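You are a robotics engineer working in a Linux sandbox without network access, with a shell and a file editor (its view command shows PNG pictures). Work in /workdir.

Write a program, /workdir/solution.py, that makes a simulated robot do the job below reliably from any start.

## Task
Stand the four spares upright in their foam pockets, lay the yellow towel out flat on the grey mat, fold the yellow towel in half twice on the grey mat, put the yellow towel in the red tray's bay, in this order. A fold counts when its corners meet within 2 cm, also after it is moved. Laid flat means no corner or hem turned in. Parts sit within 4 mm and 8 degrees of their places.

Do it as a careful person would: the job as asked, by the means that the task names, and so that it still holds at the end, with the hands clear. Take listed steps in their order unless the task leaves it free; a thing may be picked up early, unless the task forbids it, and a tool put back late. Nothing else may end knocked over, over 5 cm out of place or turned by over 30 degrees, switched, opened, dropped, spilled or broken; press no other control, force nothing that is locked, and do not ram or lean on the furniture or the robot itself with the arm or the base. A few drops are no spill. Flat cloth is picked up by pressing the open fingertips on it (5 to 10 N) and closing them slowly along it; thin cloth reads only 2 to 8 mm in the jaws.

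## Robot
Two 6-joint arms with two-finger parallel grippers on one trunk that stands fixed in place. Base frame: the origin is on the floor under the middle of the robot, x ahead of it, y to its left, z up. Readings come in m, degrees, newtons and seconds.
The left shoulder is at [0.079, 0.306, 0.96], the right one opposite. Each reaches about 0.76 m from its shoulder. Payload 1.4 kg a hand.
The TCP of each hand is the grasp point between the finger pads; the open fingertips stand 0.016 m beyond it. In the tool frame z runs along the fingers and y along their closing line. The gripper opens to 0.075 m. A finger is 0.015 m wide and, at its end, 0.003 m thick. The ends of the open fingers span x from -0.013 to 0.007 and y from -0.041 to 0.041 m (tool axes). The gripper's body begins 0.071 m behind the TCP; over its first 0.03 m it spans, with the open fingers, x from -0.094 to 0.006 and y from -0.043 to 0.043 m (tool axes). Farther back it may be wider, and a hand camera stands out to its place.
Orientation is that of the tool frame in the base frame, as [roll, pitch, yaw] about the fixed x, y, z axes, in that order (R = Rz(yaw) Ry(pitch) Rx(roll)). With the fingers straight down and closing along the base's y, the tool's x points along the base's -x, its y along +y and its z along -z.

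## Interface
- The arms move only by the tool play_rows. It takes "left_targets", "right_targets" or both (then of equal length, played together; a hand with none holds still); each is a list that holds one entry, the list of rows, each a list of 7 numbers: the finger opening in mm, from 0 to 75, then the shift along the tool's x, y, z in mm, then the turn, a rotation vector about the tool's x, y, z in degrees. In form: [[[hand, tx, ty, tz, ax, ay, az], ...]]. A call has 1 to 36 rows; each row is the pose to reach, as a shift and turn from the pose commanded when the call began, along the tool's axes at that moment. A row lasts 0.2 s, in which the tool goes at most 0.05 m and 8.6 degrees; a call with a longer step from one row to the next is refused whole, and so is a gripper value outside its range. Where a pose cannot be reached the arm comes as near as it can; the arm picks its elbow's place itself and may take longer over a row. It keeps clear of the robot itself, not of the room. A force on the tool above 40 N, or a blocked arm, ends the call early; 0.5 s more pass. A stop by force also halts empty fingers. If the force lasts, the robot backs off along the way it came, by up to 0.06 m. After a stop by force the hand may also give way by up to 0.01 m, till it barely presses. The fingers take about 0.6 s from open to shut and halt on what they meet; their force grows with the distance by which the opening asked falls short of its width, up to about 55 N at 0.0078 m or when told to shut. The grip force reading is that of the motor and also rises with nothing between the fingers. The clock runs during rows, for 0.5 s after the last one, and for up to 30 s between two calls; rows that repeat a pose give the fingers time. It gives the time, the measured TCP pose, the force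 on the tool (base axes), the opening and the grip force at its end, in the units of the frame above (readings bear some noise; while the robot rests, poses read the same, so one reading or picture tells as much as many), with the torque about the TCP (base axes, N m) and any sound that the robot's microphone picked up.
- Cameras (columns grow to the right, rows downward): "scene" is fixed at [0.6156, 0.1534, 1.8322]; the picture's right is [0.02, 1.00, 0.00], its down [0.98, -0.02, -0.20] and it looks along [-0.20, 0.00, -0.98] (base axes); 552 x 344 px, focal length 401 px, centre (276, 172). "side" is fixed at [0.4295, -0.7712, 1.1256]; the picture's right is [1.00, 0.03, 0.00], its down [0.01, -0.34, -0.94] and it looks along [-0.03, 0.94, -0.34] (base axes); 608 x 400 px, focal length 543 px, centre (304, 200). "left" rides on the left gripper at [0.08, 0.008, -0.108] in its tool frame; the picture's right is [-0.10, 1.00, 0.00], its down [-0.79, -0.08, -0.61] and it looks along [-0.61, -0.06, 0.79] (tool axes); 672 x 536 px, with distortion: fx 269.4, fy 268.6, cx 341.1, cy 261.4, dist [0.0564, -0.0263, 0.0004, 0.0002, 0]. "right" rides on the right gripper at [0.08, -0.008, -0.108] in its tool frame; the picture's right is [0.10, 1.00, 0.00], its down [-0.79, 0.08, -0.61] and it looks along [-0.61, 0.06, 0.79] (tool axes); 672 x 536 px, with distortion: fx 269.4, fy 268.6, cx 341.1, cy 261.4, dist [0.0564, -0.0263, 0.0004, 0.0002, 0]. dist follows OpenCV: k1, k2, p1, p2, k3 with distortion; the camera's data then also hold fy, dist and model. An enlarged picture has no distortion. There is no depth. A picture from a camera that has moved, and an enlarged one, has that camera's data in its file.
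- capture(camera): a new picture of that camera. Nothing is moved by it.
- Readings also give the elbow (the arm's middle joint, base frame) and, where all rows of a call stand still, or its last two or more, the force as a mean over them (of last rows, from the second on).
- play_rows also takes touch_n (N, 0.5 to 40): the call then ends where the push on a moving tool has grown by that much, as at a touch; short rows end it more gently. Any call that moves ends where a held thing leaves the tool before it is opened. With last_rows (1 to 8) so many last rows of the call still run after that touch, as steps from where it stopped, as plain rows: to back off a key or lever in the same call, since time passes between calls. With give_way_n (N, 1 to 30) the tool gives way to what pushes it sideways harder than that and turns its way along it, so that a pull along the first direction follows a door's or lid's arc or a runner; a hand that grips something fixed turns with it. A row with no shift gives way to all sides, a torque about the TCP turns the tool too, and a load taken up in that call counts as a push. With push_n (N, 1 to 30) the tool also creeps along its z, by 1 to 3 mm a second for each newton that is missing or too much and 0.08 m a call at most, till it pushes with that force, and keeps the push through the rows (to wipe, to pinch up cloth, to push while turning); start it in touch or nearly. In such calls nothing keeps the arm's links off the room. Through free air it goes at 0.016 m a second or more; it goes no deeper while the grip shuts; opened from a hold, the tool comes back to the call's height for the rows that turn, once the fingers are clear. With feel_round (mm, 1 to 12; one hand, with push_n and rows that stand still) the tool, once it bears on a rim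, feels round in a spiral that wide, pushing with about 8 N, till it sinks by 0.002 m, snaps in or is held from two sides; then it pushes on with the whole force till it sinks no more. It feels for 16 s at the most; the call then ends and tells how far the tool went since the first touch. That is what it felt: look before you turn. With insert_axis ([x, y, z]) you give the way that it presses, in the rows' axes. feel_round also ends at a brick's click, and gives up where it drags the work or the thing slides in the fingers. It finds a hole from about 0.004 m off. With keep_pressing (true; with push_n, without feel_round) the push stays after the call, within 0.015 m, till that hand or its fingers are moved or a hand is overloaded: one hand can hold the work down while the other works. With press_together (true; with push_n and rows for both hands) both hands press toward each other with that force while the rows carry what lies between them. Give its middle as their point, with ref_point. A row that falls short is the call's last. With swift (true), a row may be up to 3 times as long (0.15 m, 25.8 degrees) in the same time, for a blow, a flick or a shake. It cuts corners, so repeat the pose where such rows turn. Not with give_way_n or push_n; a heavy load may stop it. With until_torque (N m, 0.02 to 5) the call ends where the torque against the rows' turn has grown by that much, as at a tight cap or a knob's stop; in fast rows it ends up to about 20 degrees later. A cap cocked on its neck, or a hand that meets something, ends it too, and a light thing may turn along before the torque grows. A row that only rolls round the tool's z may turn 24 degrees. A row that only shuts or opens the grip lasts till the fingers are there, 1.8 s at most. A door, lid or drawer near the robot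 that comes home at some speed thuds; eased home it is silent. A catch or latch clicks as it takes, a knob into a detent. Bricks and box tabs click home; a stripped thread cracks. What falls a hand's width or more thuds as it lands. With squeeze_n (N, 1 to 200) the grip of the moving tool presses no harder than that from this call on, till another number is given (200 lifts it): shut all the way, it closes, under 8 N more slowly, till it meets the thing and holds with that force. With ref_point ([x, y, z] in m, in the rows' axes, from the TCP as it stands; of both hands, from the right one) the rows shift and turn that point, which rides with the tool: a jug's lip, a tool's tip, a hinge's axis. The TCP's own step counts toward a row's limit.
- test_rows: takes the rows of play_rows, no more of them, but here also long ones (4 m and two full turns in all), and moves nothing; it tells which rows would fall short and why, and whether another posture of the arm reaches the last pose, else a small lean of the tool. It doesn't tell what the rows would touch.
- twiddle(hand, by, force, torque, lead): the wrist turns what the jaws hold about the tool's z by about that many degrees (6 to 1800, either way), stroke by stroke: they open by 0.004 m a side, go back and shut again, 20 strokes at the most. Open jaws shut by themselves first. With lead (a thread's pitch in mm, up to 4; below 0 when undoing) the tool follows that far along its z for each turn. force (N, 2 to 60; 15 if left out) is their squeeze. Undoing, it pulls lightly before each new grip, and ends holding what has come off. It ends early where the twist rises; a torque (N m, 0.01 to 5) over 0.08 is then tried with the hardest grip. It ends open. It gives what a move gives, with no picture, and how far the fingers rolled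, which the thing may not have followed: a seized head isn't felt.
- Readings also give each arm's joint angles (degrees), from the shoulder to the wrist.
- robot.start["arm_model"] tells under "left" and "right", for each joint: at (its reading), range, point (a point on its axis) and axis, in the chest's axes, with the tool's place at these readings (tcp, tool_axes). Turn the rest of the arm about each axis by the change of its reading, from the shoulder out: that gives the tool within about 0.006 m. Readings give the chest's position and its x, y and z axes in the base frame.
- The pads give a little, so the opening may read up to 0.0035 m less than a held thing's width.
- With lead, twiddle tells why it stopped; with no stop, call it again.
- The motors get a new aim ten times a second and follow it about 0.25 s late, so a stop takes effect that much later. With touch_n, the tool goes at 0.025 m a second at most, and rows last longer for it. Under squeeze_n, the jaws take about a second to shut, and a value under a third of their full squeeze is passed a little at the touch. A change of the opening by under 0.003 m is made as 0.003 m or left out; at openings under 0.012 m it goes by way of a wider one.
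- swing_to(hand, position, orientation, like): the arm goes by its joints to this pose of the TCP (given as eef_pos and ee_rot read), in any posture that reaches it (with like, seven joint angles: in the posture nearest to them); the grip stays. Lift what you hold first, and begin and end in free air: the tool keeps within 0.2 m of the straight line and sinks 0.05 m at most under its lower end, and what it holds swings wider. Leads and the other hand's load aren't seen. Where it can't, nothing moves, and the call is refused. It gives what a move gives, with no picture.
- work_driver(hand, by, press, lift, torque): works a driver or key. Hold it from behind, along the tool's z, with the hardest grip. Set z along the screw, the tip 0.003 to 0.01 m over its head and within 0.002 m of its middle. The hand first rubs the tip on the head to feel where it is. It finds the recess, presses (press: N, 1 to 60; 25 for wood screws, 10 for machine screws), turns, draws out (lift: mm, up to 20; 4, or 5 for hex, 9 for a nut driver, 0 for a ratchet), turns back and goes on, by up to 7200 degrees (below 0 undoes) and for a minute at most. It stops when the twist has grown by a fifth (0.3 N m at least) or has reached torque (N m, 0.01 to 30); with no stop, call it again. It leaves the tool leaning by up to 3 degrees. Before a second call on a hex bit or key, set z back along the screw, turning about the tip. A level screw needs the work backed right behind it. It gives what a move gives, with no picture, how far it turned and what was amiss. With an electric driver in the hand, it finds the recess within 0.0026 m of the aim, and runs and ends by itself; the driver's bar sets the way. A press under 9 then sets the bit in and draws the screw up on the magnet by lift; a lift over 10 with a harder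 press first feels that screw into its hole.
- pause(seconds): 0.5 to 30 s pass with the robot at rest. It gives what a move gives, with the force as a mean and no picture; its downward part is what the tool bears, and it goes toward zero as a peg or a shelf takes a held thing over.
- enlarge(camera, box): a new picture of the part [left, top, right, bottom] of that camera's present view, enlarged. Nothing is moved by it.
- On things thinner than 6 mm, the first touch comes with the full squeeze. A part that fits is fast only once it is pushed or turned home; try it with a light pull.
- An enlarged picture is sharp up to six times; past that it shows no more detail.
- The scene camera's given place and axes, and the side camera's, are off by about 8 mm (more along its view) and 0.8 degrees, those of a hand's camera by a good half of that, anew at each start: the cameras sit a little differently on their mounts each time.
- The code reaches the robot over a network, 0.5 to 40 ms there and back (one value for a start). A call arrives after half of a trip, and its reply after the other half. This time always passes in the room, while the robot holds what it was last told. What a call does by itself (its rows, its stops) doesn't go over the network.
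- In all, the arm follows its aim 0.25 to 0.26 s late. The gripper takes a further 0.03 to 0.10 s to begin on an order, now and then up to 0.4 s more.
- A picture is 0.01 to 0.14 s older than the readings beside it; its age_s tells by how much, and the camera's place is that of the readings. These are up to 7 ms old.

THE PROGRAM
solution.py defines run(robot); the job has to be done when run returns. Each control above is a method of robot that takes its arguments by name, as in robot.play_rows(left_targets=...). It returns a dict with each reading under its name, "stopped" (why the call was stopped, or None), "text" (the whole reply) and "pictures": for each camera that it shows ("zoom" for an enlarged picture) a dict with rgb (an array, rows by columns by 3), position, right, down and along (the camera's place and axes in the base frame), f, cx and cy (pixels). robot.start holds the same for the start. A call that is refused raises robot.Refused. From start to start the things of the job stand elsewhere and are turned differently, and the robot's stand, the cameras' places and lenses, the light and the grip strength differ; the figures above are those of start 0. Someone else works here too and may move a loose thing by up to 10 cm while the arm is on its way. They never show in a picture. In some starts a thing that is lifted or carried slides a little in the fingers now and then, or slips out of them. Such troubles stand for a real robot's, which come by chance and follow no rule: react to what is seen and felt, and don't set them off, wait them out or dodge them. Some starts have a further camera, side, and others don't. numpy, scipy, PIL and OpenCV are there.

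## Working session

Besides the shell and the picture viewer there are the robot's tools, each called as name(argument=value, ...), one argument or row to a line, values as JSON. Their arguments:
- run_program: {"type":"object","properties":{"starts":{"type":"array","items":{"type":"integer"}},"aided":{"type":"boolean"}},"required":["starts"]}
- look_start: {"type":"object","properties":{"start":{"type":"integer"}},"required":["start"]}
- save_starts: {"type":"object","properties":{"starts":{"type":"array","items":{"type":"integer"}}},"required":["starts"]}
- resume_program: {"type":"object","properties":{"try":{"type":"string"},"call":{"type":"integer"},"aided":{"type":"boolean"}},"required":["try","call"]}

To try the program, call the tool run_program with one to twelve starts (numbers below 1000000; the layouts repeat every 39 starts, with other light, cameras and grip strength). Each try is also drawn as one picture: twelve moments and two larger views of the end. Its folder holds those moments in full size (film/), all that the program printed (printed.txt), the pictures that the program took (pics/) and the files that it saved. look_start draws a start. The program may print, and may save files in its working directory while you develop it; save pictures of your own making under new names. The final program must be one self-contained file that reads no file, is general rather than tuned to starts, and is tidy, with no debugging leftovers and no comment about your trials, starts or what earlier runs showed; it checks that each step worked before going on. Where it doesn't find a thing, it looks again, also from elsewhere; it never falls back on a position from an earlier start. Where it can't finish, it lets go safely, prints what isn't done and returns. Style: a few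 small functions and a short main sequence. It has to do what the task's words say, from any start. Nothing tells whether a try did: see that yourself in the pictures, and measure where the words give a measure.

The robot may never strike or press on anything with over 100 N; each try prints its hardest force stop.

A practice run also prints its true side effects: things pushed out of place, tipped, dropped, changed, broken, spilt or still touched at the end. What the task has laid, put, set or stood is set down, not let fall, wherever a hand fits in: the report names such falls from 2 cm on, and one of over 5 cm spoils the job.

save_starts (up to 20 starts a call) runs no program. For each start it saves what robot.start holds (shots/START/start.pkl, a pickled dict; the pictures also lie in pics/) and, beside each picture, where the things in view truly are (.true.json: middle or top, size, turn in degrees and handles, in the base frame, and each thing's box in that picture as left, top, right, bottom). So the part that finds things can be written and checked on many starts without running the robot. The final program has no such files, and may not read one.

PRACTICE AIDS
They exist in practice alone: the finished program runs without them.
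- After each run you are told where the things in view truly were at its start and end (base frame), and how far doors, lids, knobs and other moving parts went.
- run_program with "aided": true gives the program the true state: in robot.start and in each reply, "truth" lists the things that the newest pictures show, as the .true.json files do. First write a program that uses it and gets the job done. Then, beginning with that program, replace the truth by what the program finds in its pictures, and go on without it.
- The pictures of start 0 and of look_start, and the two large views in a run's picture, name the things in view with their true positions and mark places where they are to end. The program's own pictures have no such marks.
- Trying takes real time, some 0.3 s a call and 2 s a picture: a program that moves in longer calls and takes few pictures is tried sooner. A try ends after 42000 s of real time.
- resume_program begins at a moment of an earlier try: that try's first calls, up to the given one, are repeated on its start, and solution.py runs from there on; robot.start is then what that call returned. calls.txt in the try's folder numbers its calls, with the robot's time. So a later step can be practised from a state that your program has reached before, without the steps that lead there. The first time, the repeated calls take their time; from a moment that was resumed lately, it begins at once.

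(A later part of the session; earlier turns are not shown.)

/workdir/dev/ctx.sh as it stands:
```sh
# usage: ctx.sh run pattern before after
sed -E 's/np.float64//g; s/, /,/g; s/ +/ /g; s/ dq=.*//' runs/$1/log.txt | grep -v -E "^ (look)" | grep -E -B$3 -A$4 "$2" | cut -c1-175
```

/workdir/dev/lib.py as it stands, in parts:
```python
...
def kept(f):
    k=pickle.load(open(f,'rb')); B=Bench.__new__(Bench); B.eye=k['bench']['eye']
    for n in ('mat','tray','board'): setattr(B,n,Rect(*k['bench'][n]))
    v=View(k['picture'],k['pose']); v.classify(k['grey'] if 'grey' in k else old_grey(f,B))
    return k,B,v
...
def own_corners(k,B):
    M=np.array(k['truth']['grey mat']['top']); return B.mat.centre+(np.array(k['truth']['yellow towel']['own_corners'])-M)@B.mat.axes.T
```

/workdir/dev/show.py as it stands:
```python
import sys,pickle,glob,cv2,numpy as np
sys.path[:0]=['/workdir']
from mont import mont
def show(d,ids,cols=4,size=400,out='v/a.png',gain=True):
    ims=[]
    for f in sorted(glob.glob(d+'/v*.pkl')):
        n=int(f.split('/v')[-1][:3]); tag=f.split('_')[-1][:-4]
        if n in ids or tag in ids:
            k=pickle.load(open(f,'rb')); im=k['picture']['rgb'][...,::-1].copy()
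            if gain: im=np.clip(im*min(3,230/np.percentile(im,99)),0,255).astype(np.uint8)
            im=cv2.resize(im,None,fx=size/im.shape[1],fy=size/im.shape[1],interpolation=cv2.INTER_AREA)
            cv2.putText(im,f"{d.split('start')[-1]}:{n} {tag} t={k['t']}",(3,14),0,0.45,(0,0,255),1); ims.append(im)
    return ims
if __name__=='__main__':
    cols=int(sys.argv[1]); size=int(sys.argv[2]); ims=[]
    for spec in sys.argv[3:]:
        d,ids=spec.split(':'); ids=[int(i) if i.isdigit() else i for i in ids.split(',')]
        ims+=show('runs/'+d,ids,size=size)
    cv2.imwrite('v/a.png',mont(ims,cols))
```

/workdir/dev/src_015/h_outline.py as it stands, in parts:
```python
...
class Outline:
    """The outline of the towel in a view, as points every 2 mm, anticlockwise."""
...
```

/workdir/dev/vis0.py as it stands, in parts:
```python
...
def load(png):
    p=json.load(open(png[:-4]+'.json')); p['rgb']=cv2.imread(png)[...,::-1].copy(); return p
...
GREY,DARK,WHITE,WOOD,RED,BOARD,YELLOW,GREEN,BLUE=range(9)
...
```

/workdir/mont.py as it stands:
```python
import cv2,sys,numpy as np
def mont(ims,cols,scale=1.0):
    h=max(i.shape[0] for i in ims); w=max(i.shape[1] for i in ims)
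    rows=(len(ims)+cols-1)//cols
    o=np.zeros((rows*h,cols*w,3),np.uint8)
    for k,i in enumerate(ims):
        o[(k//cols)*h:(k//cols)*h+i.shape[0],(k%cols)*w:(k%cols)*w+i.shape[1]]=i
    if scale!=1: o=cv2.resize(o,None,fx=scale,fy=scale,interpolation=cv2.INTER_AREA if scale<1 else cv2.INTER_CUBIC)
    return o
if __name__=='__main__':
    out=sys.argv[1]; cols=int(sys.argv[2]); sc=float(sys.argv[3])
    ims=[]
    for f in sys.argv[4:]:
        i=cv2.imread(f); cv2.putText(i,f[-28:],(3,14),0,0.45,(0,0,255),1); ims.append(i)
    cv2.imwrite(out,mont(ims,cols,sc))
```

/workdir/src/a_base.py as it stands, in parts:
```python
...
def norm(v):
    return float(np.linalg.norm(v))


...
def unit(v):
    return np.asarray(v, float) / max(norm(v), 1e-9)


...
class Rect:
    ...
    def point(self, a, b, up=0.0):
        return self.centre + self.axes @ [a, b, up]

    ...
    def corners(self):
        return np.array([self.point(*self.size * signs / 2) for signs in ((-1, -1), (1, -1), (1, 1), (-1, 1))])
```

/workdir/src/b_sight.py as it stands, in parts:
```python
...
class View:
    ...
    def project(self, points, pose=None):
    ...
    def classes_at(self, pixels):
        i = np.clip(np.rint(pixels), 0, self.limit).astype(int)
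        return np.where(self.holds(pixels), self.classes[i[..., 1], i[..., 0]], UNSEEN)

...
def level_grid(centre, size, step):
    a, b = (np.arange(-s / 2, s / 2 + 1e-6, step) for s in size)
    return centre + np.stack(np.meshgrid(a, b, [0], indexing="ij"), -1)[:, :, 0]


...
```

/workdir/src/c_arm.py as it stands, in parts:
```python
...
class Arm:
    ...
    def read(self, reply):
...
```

View /workdir/v/a.png

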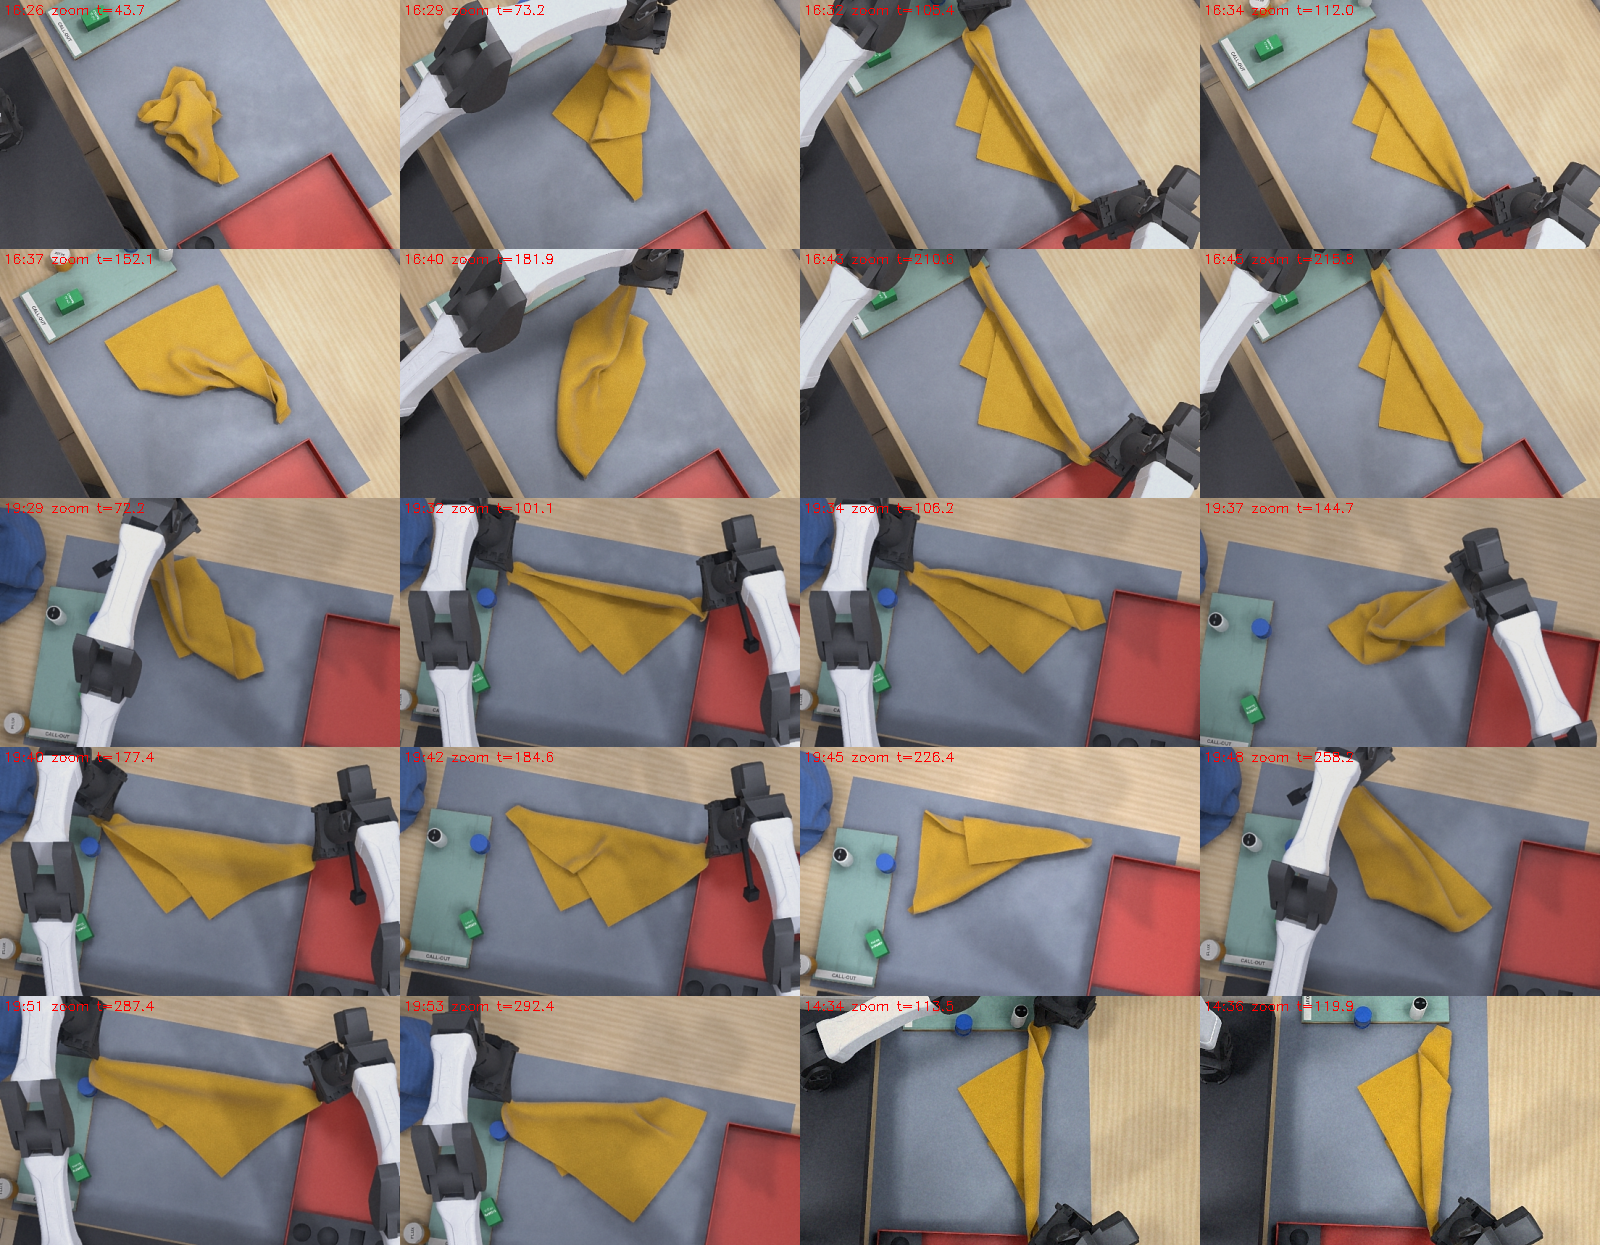

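```bash
cd /workdir; sh dev/ctx.sh 013_start16 "^STOP" 7 16 | head -40; echo; sh dev/ctx.sh 013_start6 "^STOP" 5 5 | head -50; echo; sh dev/ctx.sh 013_start2 "^SHORT" 5 12 | head -30; echo;  sh dev/ctx.sh 013_start9 "^STOP|did not get" 6 3 | head -30
```

```text
flat? [0.1533 0.195 ] -7.1 0.274 0.0169 [(1.0),(1.5),(1.7),(2.8)] 0.0827 [-0.0137 -0.3366 0.003 ]
pinch left [ 0.3409 -0.1933 0.739 ] [ 0.9827 -0.1853 0. ] 0.85 False 0.024
 t=364.8 left p=[ 0.3496 -0.1909 0.8061] e=[ 2.3 3.6 -0.3] r=[ 0.2 -0.2 0.2] tilt=40 F=[-0.2 -0.2 1.2] w=0.0348 g=0.0
 view 79 left
 t=366.2 left p=[ 0.3445 -0.1913 0.7631] e=[-2.7 3.2 -3.3] r=[ 0.6 0.4 -0.2] tilt=40 F=[-0.2 2.7 2.3] w=0.0348 g=0.0
 t=367.2 left p=[ 0.3468 -0.1944 0.7658] e=[-0.4 0. -0.5] r=[ 0. 0.2 -0. ] tilt=40 F=[-2.8 4.9 1.9] w=0.0344 g=0.0
 t=368.7 left p=[ 0.3514 -0.2011 0.7573] e=[ 4.1 -6.6 11. ] r=[-1.7 -1. 0.3] tilt=42 F=[ 0.8 -0.4 3.6] w=0.0344 g=0.0
STOP stopped in row 12 (left hand): the arm was blocked; the commanded pose is now the measured one
 t=372.2 left p=[ 0.3602 -0.2083 0.7597] e=[ 12.9 -13.8 14.8] r=[-3.5 -3.4 -0.5] tilt=44 F=[-1.7 1.3 3.6] w=0.0041 g=56.7
 grip 372.9 [(0.0041,56.9)] None
 t=374.5 left p=[ 0.3783 -0.2097 0.7874] e=[ 0.2 2.4 -2.9] r=[ 0.7 -0.6 0.2] tilt=40 F=[-5.4 5.7 -0.3] w=0.0037 g=56.8
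 t=380.1 left p=[0.3478 0.056 1.2052] e=[ 0.3 -8.6 -5.7] r=[ 1.5 1.1 -1.1] tilt=45 F=[-2.5 2.4 -4.9] w=0.0037 g=57.1
 t=384.7 left p=[0.5774 0.3385 0.8975] e=[-2.6 -0.9 11.5] r=[0.2 0.2 0.4] tilt=18 F=[-2.9 -0.3 0.2] w=0.0037 g=56.9
 view 80 zoom
 view 81 zoom
TOWEL 81 384.7 box [297. 135.] at [114. 76.] yaw 39.2 area 0.240 TRUE [[179,115,69],[122,75,82],[12,33,3],[-31,46,30]] open 0.26 d01,12,23,30,02,13=[70,118,45,221,186,156]
pinch right [0.469 0.1338 0.735 ] [0.0482 0.9988 0. ] 0.42 False 0.03
 t=389.6 right p=[0.4569 0.1503 0.7981] e=[-12.5 6.9 -2.2] r=[0.9 0.3 0.9] tilt=26 F=[-0.1 1.1 0.5] w=0.0407 g=0.0
 view 82 right
 t=391.2 right p=[0.4534 0.1433 0.7493] e=[-16.1 -0. -11. ] r=[-0.5 1.3 0.9] tilt=24 F=[-5.8 -6.3 0.4] w=0.0407 g=0.0
 t=392.4 right p=[0.4558 0.1458 0.7513] e=[-13.7 2.4 -9. ] r=[-0.1 0.9 1. ] tilt=25 F=[-6.4 -6.7 1. ] w=0.0407 g=0.0
TROUBLE the hand did not get to the towel's hem
 t=397.6 right p=[ 0.2717 -0.3572 0.9701] e=[-0.9 -0.6 -9.9] r=[0.3 1.9 0.8] tilt=2 F=[-3.2 1.7 -2. ] w=0.0407 g=0.0
 view 83 zoom

 t=348.7 right p=[0.4735 0.1541 0.7598] e=[-0.1 -0.8 -2.4] r=[-0.2 0.1 -0.1] tilt=41 F=[-3.1 -6.3 0.9] w=0.0405 g=0.2
 t=350.2 right p=[0.4737 0.1556 0.7482] e=[0.2 0.7 6. ] r=[ 0.1 -0.1 0.3] tilt=41 F=[-2.2 -3.4 2.9] w=0.0405 g=0.0
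 t=353.7 right p=[0.4763 0.1632 0.7456] e=[2.7 8.4 4.9] r=[ 1.9 -0.8 -0.5] tilt=41 F=[-1.6 -3.1 9.5] w=0.0 g=42.2
 grip 354.4 [(0.0,41.9)] None
 t=356.4 right p=[0.4772 0.1747 0.7639] e=[ -1. -6.3 -11.7] r=[-1.1 0.9 -0.5] tilt=44 F=[ 4.1 5.4 -0.8] w=0.0 g=42.0
STOP stopped in row 1 (right hand): the held thing left the tool; the commanded pose is now the measured one
 t=357.7 right p=[0.473 0.1705 0.7582] e=[-0.5 15.6 4.1] r=[ 1.6 -1.8 2. ] tilt=43 F=[ 0.3 1.9 -0.5] w=0.0 g=41.8
 grip 358.8 [(0.0129,0.0)] None
 t=361.0 right p=[0.4705 0.1506 0.814 ] e=[-0.3 -0.1 -4. ] r=[-0.2 0.2 0.1] tilt=41 F=[ 1. 2.2 -1.1] w=0.0129 g=0.1
TROUBLE the pinch missed the towel
 t=365.3 right p=[ 0.2712 -0.3567 0.9777] e=[-1.4 -0.1 -2.3] r=[-0.2 0.7 -0.7] tilt=1 F=[-3.5 2. -2.3] w=0.0129 g=0.1
--
 t=371.5 right p=[0.4832 0.1598 0.7696] e=[3.6 3.8 8.2] r=[ 1. -1.3 0.3] tilt=35 F=[-2. -2.3 0.9] w=0.0351 g=0.2
 t=372.4 right p=[0.4797 0.1562 0.7596] e=[ 0.1 0.1 -1.8] r=[-0.1 0.2 -0.3] tilt=33 F=[-6.6 -6.4 1.1] w=0.0351 g=0.1
 t=374.0 right p=[0.4802 0.1576 0.7483] e=[0.6 1.5 6.9] r=[ 0.5 -0.3 0. ] tilt=33 F=[-1. -0.6 2.8] w=0.0351 g=0.0
 t=376.9 right p=[0.4801 0.1556 0.7388] e=[ 0.5 -0.5 -1.1] r=[-0.2 -0. -0. ] tilt=33 F=[ 0.3 1.1 10.1] w=0.0 g=41.6
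 grip 377.7 [(0.0,41.7)] None
STOP stopped in row 7 (right hand): the held thing left the tool; the commanded pose is now the measured one
 t=380.1 right p=[0.4665 0.1633 0.7527] e=[ -4.1 -7.6 -16.2] r=[-1.4 1.5 0.2] tilt=32 F=[ 0.4 0.9 -0.3] w=0.0 g=41.8
 t=381.3 right p=[0.4808 0.1571 0.7552] e=[1.3 1.1 1.8] r=[ 0.1 -0.2 -0.4] tilt=33 F=[-5.2 -3.7 1.5] w=0.0 g=41.6
 grip 382.3 [(0.0129,0.1)] None
 t=384.4 right p=[0.4922 0.1411 0.8103] e=[ 0.4 -0.2 -4. ] r=[-0.1 0.2 -0.1] tilt=34 F=[-0.7 0.9 -1.9] w=0.0129 g=0.0
TROUBLE the pinch missed the towel
--
pinch right [0.4821 0.1585 0.735 ] [-0.3666 0.9304 0. ] 0.85 False 0.024
 t=393.8 right p=[0.4795 0.1654 0.807 ] e=[-0.2 0.9 4.7] r=[ 0. -0.4 -0.2] tilt=41 F=[-0.2 0.7 2.1] w=0.0351 g=0.1
 view 63 right
 t=395.2 right p=[0.4776 0.1665 0.7618] e=[-2.1 2. -0.5] r=[-0.1 -0. 0. ] tilt=41 F=[-0.3 0.6 1.5] w=0.0351 g=0.1
 t=396.7 right p=[0.4816 0.1684 0.7501] e=[1.9 3.9 7.8] r=[ 0.8 -0.8 0.2] tilt=42 F=[-0.9 -0.8 3. ] w=0.0351 g=0.1
STOP stopped in row 12 (right hand): the arm was blocked; the commanded pose is now the measured one
 t=400.2 right p=[0.4804 0.1779 0.7495] e=[ 0.7 13.4 8.7] r=[ 3.2 -0.1 1. ] tilt=42 F=[-0.3 0.3 2.6] w=0.0 g=41.3
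 grip 400.9 [(0.0,41.7)] None
STOP stopped in row 5 (right hand): the held thing left the tool; the commanded pose is now the measured one
 t=403.0 right p=[0.4744 0.1911 0.7785] e=[ 0.4 -4.2 -1.9] r=[-0.5 0.2 0.3] tilt=40 F=[-2.2 -2. 0.2] w=0.0 g=41.2
 t=404.5 right p=[0.4782 0.1652 0.7507] e=[-1.5 0.7 -3.6] r=[-0.3 0.2 -0. ] tilt=40 F=[ 3.7 6.6 -0.7] w=0.0 g=41.5
 grip 405.4 [(0.0129,0.1)] None
 t=407.6 right p=[0.4849 0.1458 0.8097] e=[-0.9 -0.6 -1. ] r=[-0.1 0.2 -0.3] tilt=40 F=[-1.6 0.1 -2.2] w=0.0129 g=0.1
TROUBLE the pinch missed the towel
--
 t=426.2 right p=[0.4876 0.1609 0.8054] e=[ 0.2 -0.7 3. ] r=[-0.1 -0.6 -0.1] tilt=41 F=[0.6 0.3 1.2] w=0.0351 g=0.2
 view 66 right
 t=427.6 right p=[0.485 0.1607 0.7581] e=[-2.4 -1. -4.2] r=[-0.4 0.3 -0.1] tilt=40 F=[-1.2 0.6 1.5] w=0.0351 g=0.0
 t=428.4 right p=[0.486 0.1633 0.7597] e=[-1.4 1.7 -2.6] r=[ 0.3 0.2 -0.4] tilt=41 F=[-2.3 -1.7 0.2] w=0.0351 g=0.1
 t=429.9 right p=[0.4897 0.1654 0.7519] e=[2.3 3.7 9.6] r=[ 0.9 -0.5 -0. ] tilt=41 F=[-0.6 -0.7 2.2] w=0.0351 g=0.0
STOP stopped in row 13 (right hand): the arm was blocked; the commanded pose is now the measured one
 t=433.6 right p=[0.4921 0.1737 0.7505] e=[ 4.7 12.1 9.7] r=[ 2.9 -1.4 0.6] tilt=43 F=[0. 0.3 3.2] w=0.0 g=31.4
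 grip 434.3 [(0.0,31.5)] None
STOP stopped in row 5 (right hand): the held thing left the tool; the commanded pose is now the measured one
 t=436.4 right p=[0.4843 0.1865 0.7783] e=[-1. -4.3 -2.6] r=[-0.6 0.5 0.2] tilt=41 F=[-1.6 -3. -0.6] w=0.0 g=31.1
 t=438.0 right p=[0.4867 0.167 0.7547] e=[-0.7 5.4 0.4] r=[ 0.7 -0. 0.3] tilt=41 F=[ 4.4 5.8 -0.2] w=0.0 g=31.3

 view 86 right
 t=476.6 right p=[0.5224 0.0978 0.7504] e=[ 0.8 -4.8 -15.5] r=[-1.3 0.9 -0.2] tilt=31 F=[-1.1 -0.6 1.5] w=0.0392 g=0.1
 t=477.8 right p=[0.5246 0.1004 0.7578] e=[ 3.1 -2.3 -8.1] r=[-0.6 0.3 -0.2] tilt=32 F=[ 4.8 4.1 -1.4] w=0.0392 g=0.1
 t=479.1 right p=[0.5303 0.1057 0.7613] e=[ 8.7 3.1 15.3] r=[ 0.7 -1.3 -0.2] tilt=34 F=[1.8 1.6 0.4] w=0.0392 g=0.0
 view 87 right
SHORT right ['row 10 (row 10: the arm is stretched; short by 0.003 m and 0.0 degrees)']
 t=481.8 right p=[0.5332 0.1053 0.7556] e=[-4.8 0.8 11.1] r=[-0.2 0.7 0.2] tilt=33 F=[-3.5 -0.5 12.8] w=0.0137 g=3.8
 grip 484.1 [(0.0047,55.3)] None
 view 88 right
GLANCE closed 484.1 [[163,-163,21],[152,-183,15],[169,-200,15],[169,-203,10]] {'right': ([53,-120,11],0.0047)}
 t=485.7 right p=[0.5582 0.1153 0.7948] e=[ 5.5 14.5 18.6] r=[ 2.1 -2. 1.1] tilt=40 F=[11.3 13.3 17.8] w=0.0043 g=55.8
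STOP stopped in row 7 (right hand): the arm was blocked; the commanded pose is now the measured one
 t=487.7 right p=[0.5791 0.1127 0.7978] e=[ 20.9 223.4 -111.4] r=[ 20.3 -14.2 8.6] tilt=43 F=[-3.2 -2.3 7.6] w=0.0047 g=56.1
 view 89 right
GLANCE hanging 487.7 [[184,-166,22],[173,-186,15],[191,-202,16],[191,-205,10]] {'right': ([97,-106,63],0.0047)}
STOP stopped in row 4 (right hand): the arm was blocked; the commanded pose is now the measured one
 t=488.9 right p=[0.5572 0.0757 0.756 ] e=[104.2 186.1 -3. ] r=[ 21.2 -24.5 10.3] tilt=32 F=[-28.2 -23.6 15.7] w=0.0043 g=56.0
 view 90 right

 t=289.8 right p=[ 0.3251 -0.0289 0.7567] e=[-1.4 0.2 -0.9] r=[-0.1 0.2 0.4] tilt=12 F=[-0.2 0.5 1.4] w=0.0246 g=0.0
 t=290.6 left p=[0.3128 0.3151 0.7578] e=[ 1.7 -1.7 0.2] r=[ 0.1 -0.5 -0.3] tilt=13 F=[-0.7 -0.9 -1.9] w=0.0253 g=0.0
 t=292.1 left p=[0.3008 0.3184 0.7392] e=[-10.4 1.6 1.6] r=[0.3 1.6 0.3] tilt=11 F=[-6.1 -3.6 18.9] w=0.0253 g=0.4
 t=292.1 right p=[ 0.325 -0.0308 0.739 ] e=[-1.4 -1.7 1.4] r=[-0.3 0.3 0.1] tilt=12 F=[-1. -0.4 5.1] w=0.0246 g=0.1
 view 58 left
 view 59 right
STOP stopped in row 8 (left hand): the force on the tool passed its limit at 47 N (the readings are from after the 
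 t=294.2 left p=[0.3054 0.3179 0.7401] e=[-15.3 1. 3.9] r=[ 0.8 3.2 -0.1] tilt=9 F=[-1.8 -1.6 8.1] w=0.0 g=35.8
 t=294.2 right p=[ 0.3252 -0.0294 0.7382] e=[-10.8 -1. 2.1] r=[-0.9 1.5 0. ] tilt=11 F=[-1.2 0.6 4.8] w=0.0074 g=12.0
 grip 294.9 [(0.0,36.4),(0.007,12.2)] None
--
TOWEL 76 340.9 box [143. 381.] at [112. 9.] yaw 5.8 area 0.512 TRUE [[164,196,4],[141,202,19],[190,-165,19],[195,-172,3]] open 0.53 d01,12,23,30,02,13=[24,370,9,369,362,378]
pinch left [0.4943 0.3469 0.735 ] [ 0.0847 -0.9964 0. ] 0.0 True 0.026
 t=345.4 left p=[0.4941 0.3387 0.7984] e=[-0.8 -0.8 -0.8] r=[-0.3 -0. 0.1] tilt=13 F=[ 0.7 -0.3 1.6] w=0.0365 g=0.1
 view 77 left
 t=346.7 left p=[0.4924 0.3393 0.777 ] e=[-2.5 -0.2 17.8] r=[-0.2 0.4 0. ] tilt=13 F=[0.3 1.4 9.3] w=0.0362 g=0.1
 t=347.9 left p=[0.4923 0.3394 0.7764] e=[-2.6 -0. 17.2] r=[-0.1 0.3 -0.2] tilt=13 F=[-1.6 1.5 11.6] w=0.0362 g=0.0
TROUBLE the hand did not get to the towel's hem
 t=352.2 left p=[0.1122 0.5132 0.9783] e=[-0.3 -0.4 -1.7] r=[-0.1 0.4 0.1] tilt=0 F=[ 1.4 -2.2 -2.1] w=0.0365 g=0.1
 view 78 zoom
 view 79 zoom
```

```bash
cd /workdir; python3 dev/show.py 4 400 013_start6:26,29,32,35,38,44,47,50,53,56 013_start14:26,29,31 013_start16:81 013_start17:26,29,45,49,53 013_start7:45
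```

```text
(no output)
```

View /workdir/v/a.png

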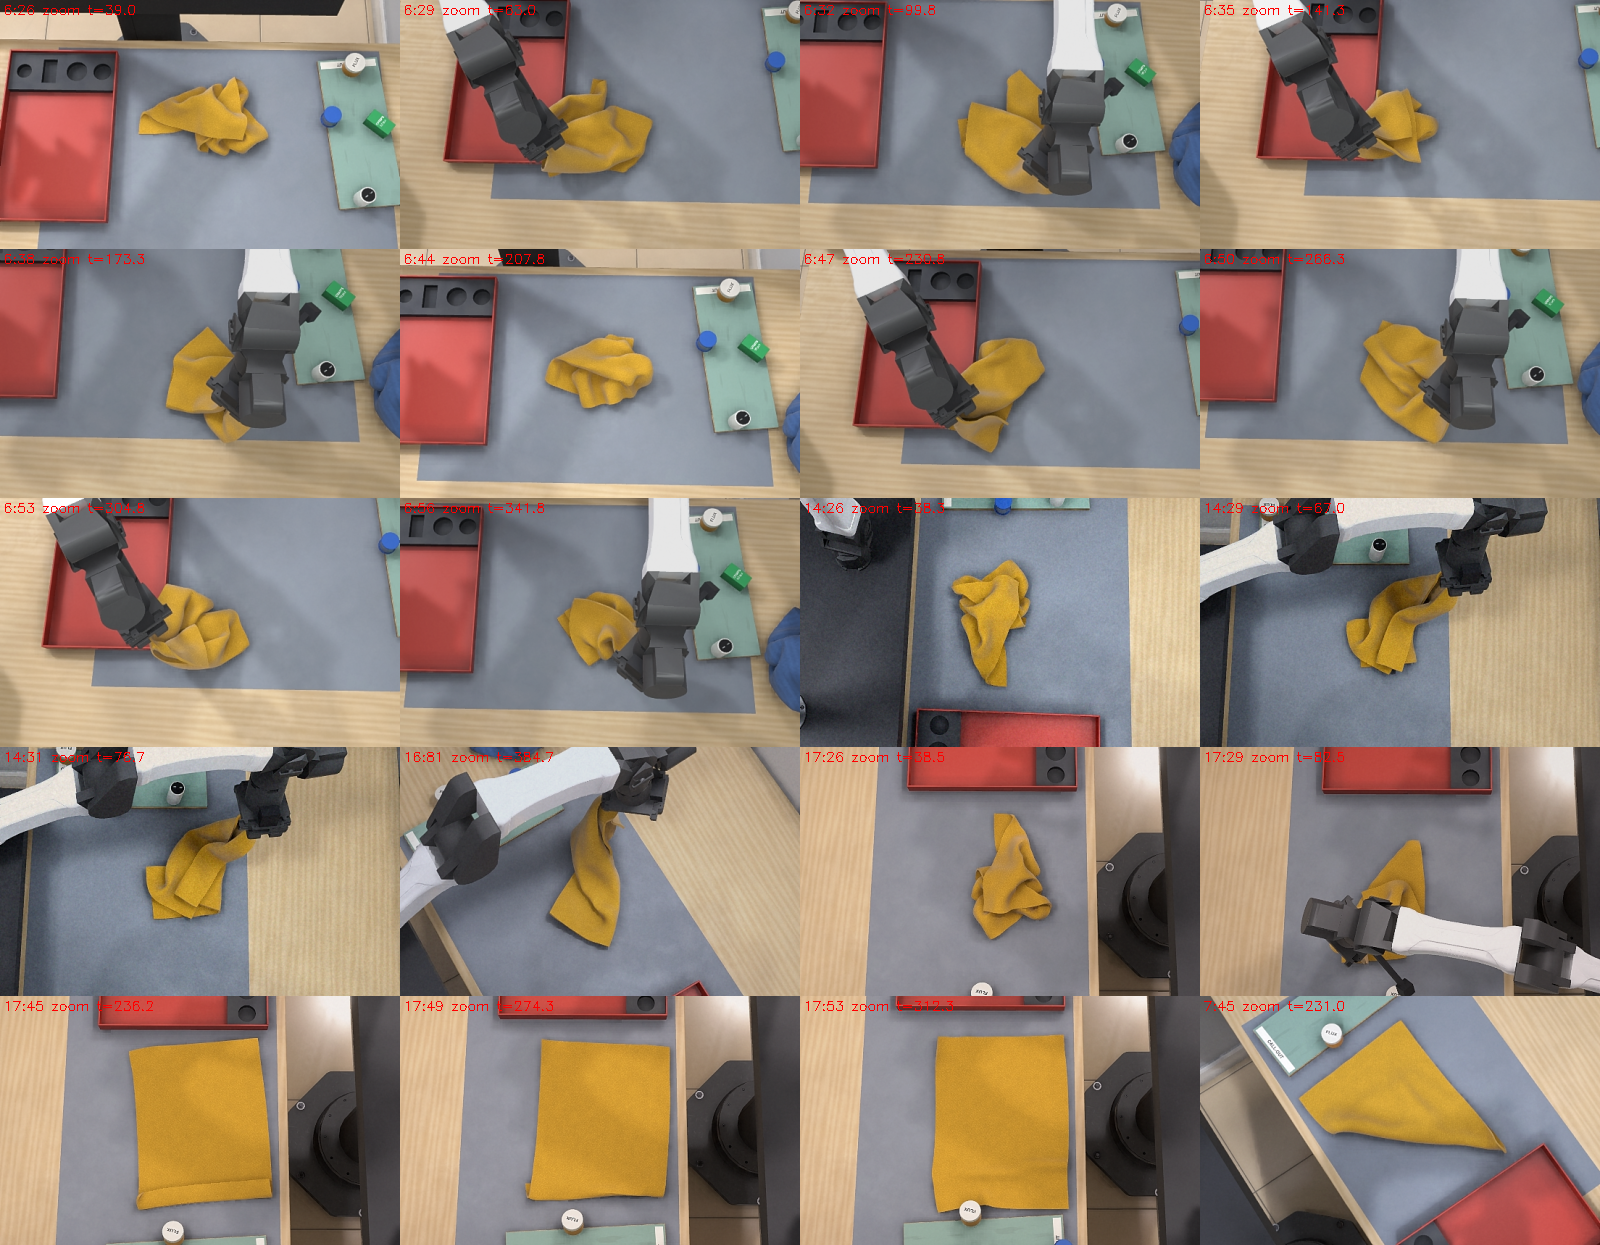

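```bash
cd /workdir; python3 dev/show.py 4 420 013_start16:52,54,58,59,61,63,64,67,69,71,72,74,76 013_start14:56,64,71; grep -n -E "enlarge|capture" runs/013_start14/calls.txt | awk '$2>185 && $2<262' | tr '\n' ';' | cut -c1-900; python3 -c "
import pickle,numpy as np
s=pickle.load(open('shots/14/start.pkl','rb')); print(np.round(s['arm_model']['left']['range']))"
```

```text
116:116 190.6 s enlarge;117:117 190.7 s enlarge;120:120 198.5 s capture;121:121 198.6 s capture;125:125 202.5 s capture;126:126 202.6 s capture;129:129 205.7 s capture;130:130 205.8 s capture;131:131 205.9 s enlarge;133:133 207.7 s enlarge;134:134 207.7 s enlarge;136:136 211.7 s capture;137:137 211.8 s capture;140:140 214.2 s capture;141:141 214.2 s capture;142:142 214.3 s enlarge;146:146 229.2 s enlarge;147:147 229.3 s enlarge;149:149 233.3 s capture;152:152 236.4 s capture;155:155 240.2 s capture;156:156 240.2 s enlarge;158:158 242.0 s enlarge;159:159 242.1 s enlarge;161:161 246.5 s capture;164:164 249.0 s capture;165:165 249.1 s enlarge;169:169 257.6 s enlarge;170:170 257.6 s enlarge;
[[-148.  173.]
 [ -88.  118.]
 [   0.    0.]
 [   2.  175.]
 [ -88.   88.]
 [   2.  178.]
 [-118.  118.]]
```

View /workdir/v/a.png

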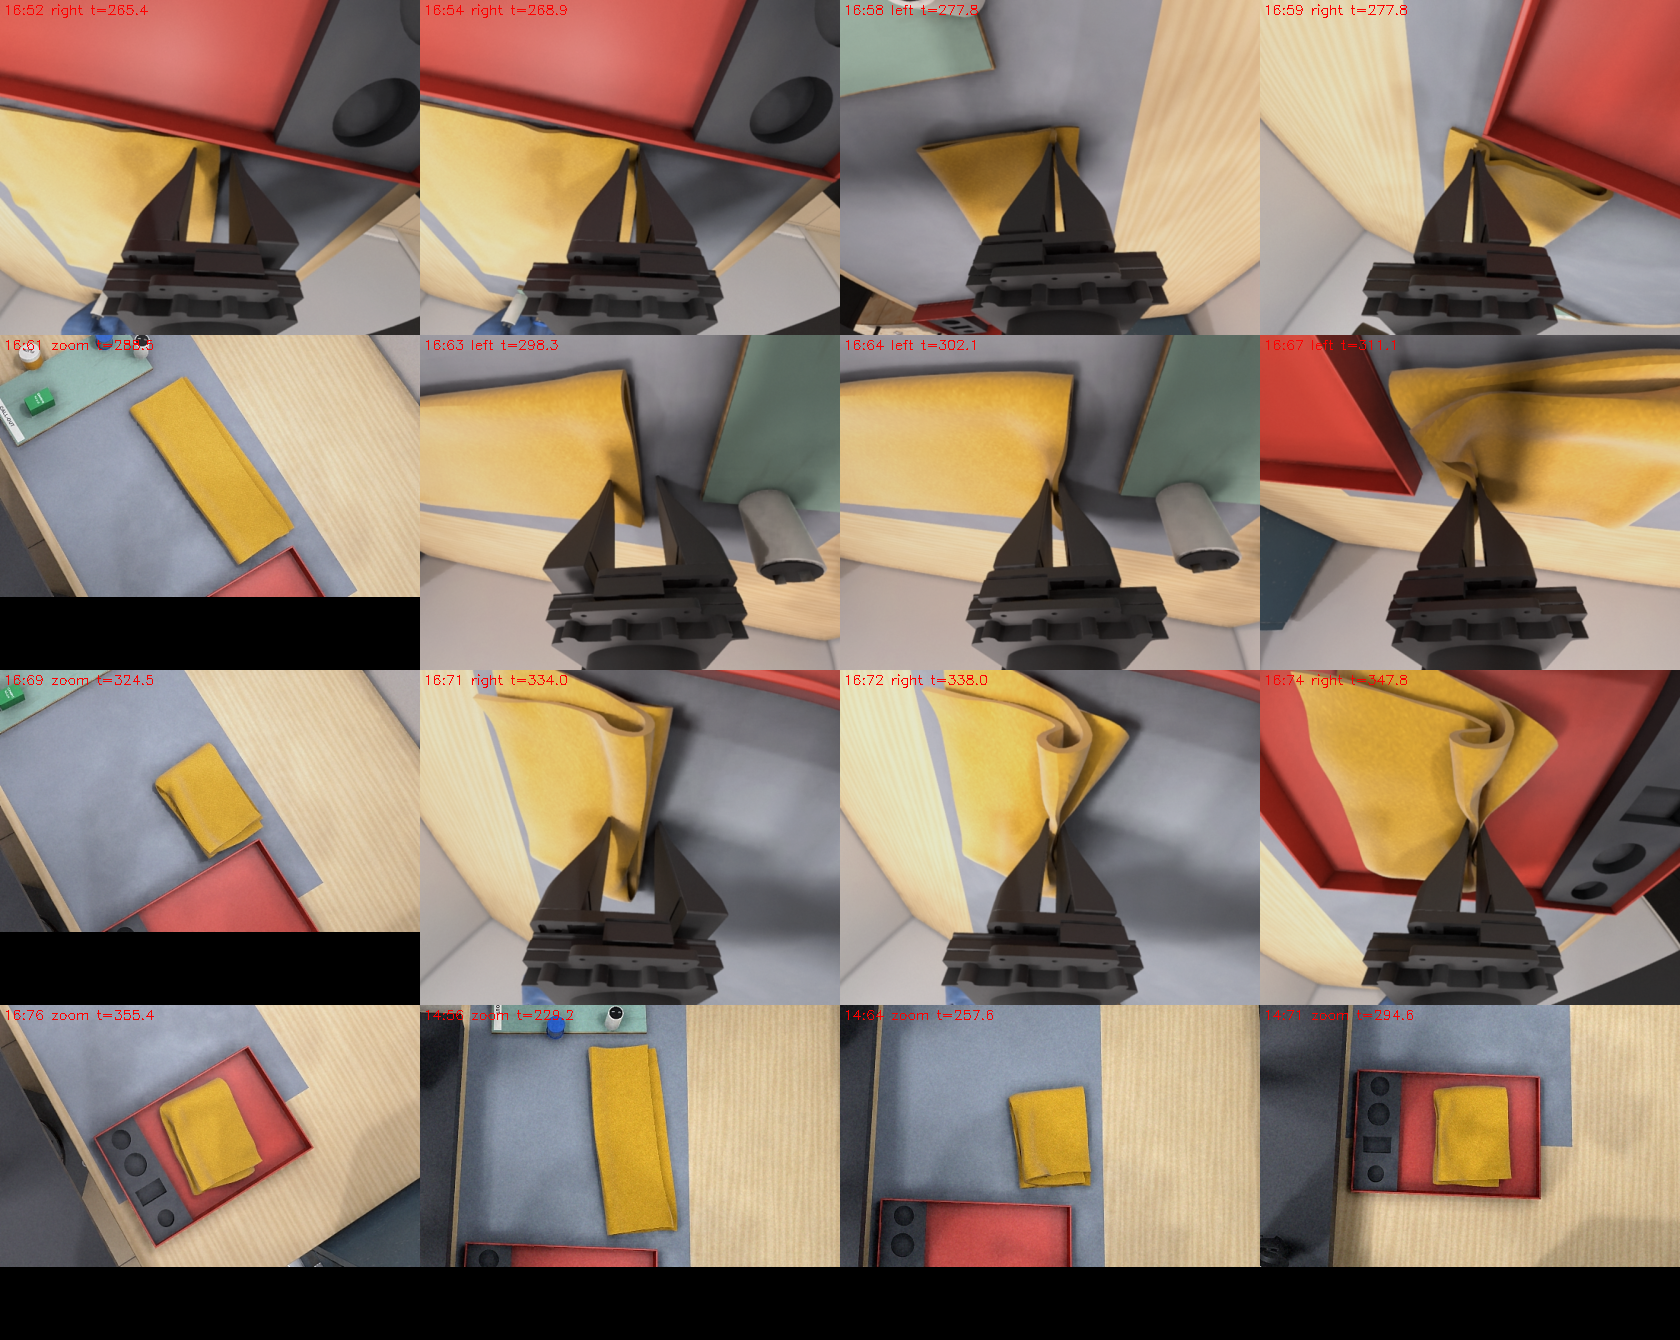

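```bash
cd /workdir; cat > dev/t33.py <<'EOF'
exec(open('/workdir/dev/lib.py').read())
for d in sorted(glob.glob('runs/013_start*')):
    out=[]
    for f in sorted(glob.glob(d+'/v*_zoom.pkl')):
        k=pickle.load(open(f,'rb'))
        if k['picture']['f']<700 or int(f.split('/v')[-1][:3])<26: continue
        for h,a in k['arms'].items():
            if 0.86<a['pose'][0][2]<0.92 and a['pose'][0][0]>0.45:
                k,B,v=kept(f); o=Outline(v); way=unit([0.22,0.26*SIDE[h],0]); C=own_corners(k,B); p=a['pose'][0]
                c=min(o.corners(),key=lambda c:c.point@way+0.015*min(c.flaw,4))
                out.append(f"{f.split('/v')[-1][:3]}{h[0]} hold{1000*np.linalg.norm(C-p,axis=1).min():.0f} D{1000*(p-c.point)@way:.0f} tip{1000*np.linalg.norm((C-c.point)[:,:2],axis=1).min():.0f} f{c.flaw:.1f}")
    if out: print(d[5:],' | '.join(out))
    fs=glob.glob(d+'/v026_zoom.pkl')
    if fs:
        k,B,v=kept(fs[0]); o=Outline(v); C=own_corners(k,B)
        print('    first',[(round(float(c.flaw),1),round(1000*norm(c.point-o.centre)),int(np.linalg.norm((C-c.point)[:,:2],axis=1).argmin()),round(1000*np.linalg.norm((C-c.point)[:,:2],axis=1).min())) for c in o.corners()[:5]])
EOF
python3 dev/t33.py
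```

```text
013_start14 029l hold20 D196 tip5 f3.8 | 031l hold21 D216 tip4 f0.5 | 076r hold95 D85 tip97 f1.8 | 099l hold153 D93 tip4 f2.1 | 101l hold154 D98 tip8 f1.6
    first [(1.5, 129, 0, 35), (1.5, 141, 2, 4), (2.1, 107, 0, 103), (3.1, 135, 2, 40), (3.2, 108, 0, 80)]
013_start16 029l hold24 D257 tip13 f2.8 | 040l hold4 D362 tip7 f1.7 | 081l hold100 D226 tip104 f0.8 | 084l hold103 D228 tip104 f1.1 | 087l hold103 D228 tip105 f1.0 | 090l hold104 D209 tip4 f0.8 | 093l hold102 D222 tip4 f0.8 | 096l hold103 D222 tip4 f0.8 | 099l hold105 D215 tip112 f0.6 | 102l hold105 D223 tip114 f0.8 | 105l hold106 D224 tip116 f0.8 | 108r hold115 D299 tip117 f1.7
    first [(1.4, 129, 0, 37), (1.7, 135, 2, 9), (2.4, 109, 0, 100), (3.2, 137, 2, 37), (3.3, 107, 0, 76)]
013_start17 029l hold23 D258 tip9 f2.6 | 037r hold13 D267 tip3 f1.2
    first [(1.0, 138, 0, 35), (1.5, 132, 2, 4), (1.6, 98, 2, 73), (2.2, 107, 0, 106), (2.3, 63, 1, 25)]
013_start19 029l hold37 D292 tip35 f1.1 | 037r hold8 D265 tip55 f1.1 | 048l hold58 D354 tip4 f1.0
    first [(1.2, 130, 0, 36), (1.7, 140, 2, 5), (2.3, 104, 0, 102), (2.7, 59, 0, 126), (3.1, 134, 2, 40)]
013_start2 029l hold40 D243 tip51 f1.9 | 037r hold8 D342 tip21 f1.7 | 045r hold4 D263 tip23 f3.2 | 056l hold7 D365 tip3 f0.8
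    first [(1.0, 130, 0, 37), (1.3, 64, 0, 134), (1.6, 140, 2, 5), (2.2, 103, 0, 105), (2.9, 135, 2, 42)]
013_start6 029r hold105 D198 tip55 f1.1 | 032l hold51 D199 tip50 f1.2 | 035r hold146 D146 tip56 f2.5 | 038l hold138 D135 tip0 f0.4 | 040l hold139 D143 tip3 f0.6 | 042l hold138 D133 tip3 f1.6 | 047r hold150 D203 tip74 f3.2 | 050l hold62 D208 tip4 f2.2 | 053r hold136 D150 tip46 f2.2 | 056l hold48 D204 tip3 f1.1 | 059l hold49 D207 tip2 f0.8 | 062l hold50 D201 tip4 f2.8 | 065l hold51 D196 tip4 f1.9 | 068l hold53 D192 tip4 f3.1 | 071r hold53 D241 tip13 f2.1
    first [(1.3, 108, 0, 112), (1.6, 134, 2, 10), (1.6, 132, 0, 35), (2.3, 106, 0, 79), (2.8, 71, 1, 17)]
013_start7 029l hold29 D279 tip3 f0.8 | 037r hold4 D289 tip94 f0.8 | 048l hold5 D362 tip3 f0.6
    first [(1.2, 129, 0, 35), (1.8, 135, 2, 10), (2.4, 105, 0, 101), (3.1, 136, 2, 39), (3.2, 107, 0, 78)]
013_start9 029l hold24 D273 tip8 f1.6 | 036l hold25 D295 tip4 f0.8 | 047l hold3 D379 tip3 f0.6 | 082l hold107 D305 tip80 f1.4
    first [(1.3, 130, 0, 35), (1.6, 133, 2, 11), (1.9, 103, 0, 104), (2.3, 61, 0, 132), (3.0, 105, 0, 80)]
```

```bash
cd /workdir; wc -l src/*.py | tail -1; cat > dev/t34.py <<'EOF'
exec(open('/workdir/dev/lib.py').read())
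for d in sorted(glob.glob('runs/013_start*')):
    fs=glob.glob(d+'/v026_zoom.pkl')
    if fs:
        k,B,v=kept(fs[0]); o=Outline(v); C=own_corners(k,B)
        def bulk(c,r):
            g=level_grid(c.point,(2*r,2*r),0.004).reshape(-1,3); g=g[np.linalg.norm(g-c.point,axis=1)<r]; return round(float(np.mean(v.classes_at(v.project(g))==YELLOW)),2)
        print(d[5:],[(round(float(c.flaw),1),bulk(c,.07),bulk(c,.1),'c%d'%np.linalg.norm((C-c.point)[:,:2],axis=1).argmin(),round(1000*np.linalg.norm((C-c.point)[:,:2],axis=1).min())) for c in o.corners()[:4]])
EOF
python3 dev/t34.py; python3 dev/show.py 2 700 013_start9:26 013_start7:26
```

```text
 1757 total
013_start14 [(1.5, 0.28, 0.26, 'c0', 35), (1.5, 0.22, 0.18, 'c2', 4), (2.1, 0.26, 0.25, 'c0', 103), (3.1, 0.28, 0.21, 'c2', 40)]
013_start16 [(1.4, 0.28, 0.25, 'c0', 37), (1.7, 0.24, 0.18, 'c2', 9), (2.4, 0.25, 0.25, 'c0', 100), (3.2, 0.26, 0.19, 'c2', 37)]
013_start17 [(1.0, 0.26, 0.24, 'c0', 35), (1.5, 0.21, 0.16, 'c2', 4), (1.6, 0.37, 0.27, 'c2', 73), (2.2, 0.26, 0.27, 'c0', 106)]
013_start19 [(1.2, 0.28, 0.25, 'c0', 36), (1.7, 0.22, 0.17, 'c2', 5), (2.3, 0.25, 0.25, 'c0', 102), (2.7, 0.47, 0.45, 'c0', 126)]
013_start2 [(1.0, 0.27, 0.25, 'c0', 37), (1.3, 0.44, 0.45, 'c0', 134), (1.6, 0.22, 0.18, 'c2', 5), (2.2, 0.26, 0.26, 'c0', 105)]
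013_start6 [(1.3, 0.25, 0.25, 'c0', 112), (1.6, 0.24, 0.19, 'c2', 10), (1.6, 0.25, 0.23, 'c0', 35), (2.3, 0.31, 0.31, 'c0', 79)]
013_start7 [(1.2, 0.27, 0.26, 'c0', 35), (1.8, 0.23, 0.18, 'c2', 10), (2.4, 0.26, 0.26, 'c0', 101), (3.1, 0.26, 0.2, 'c2', 39)]
013_start9 [(1.3, 0.27, 0.25, 'c0', 35), (1.6, 0.24, 0.19, 'c2', 11), (1.9, 0.25, 0.26, 'c0', 104), (2.3, 0.46, 0.45, 'c0', 132)]
```

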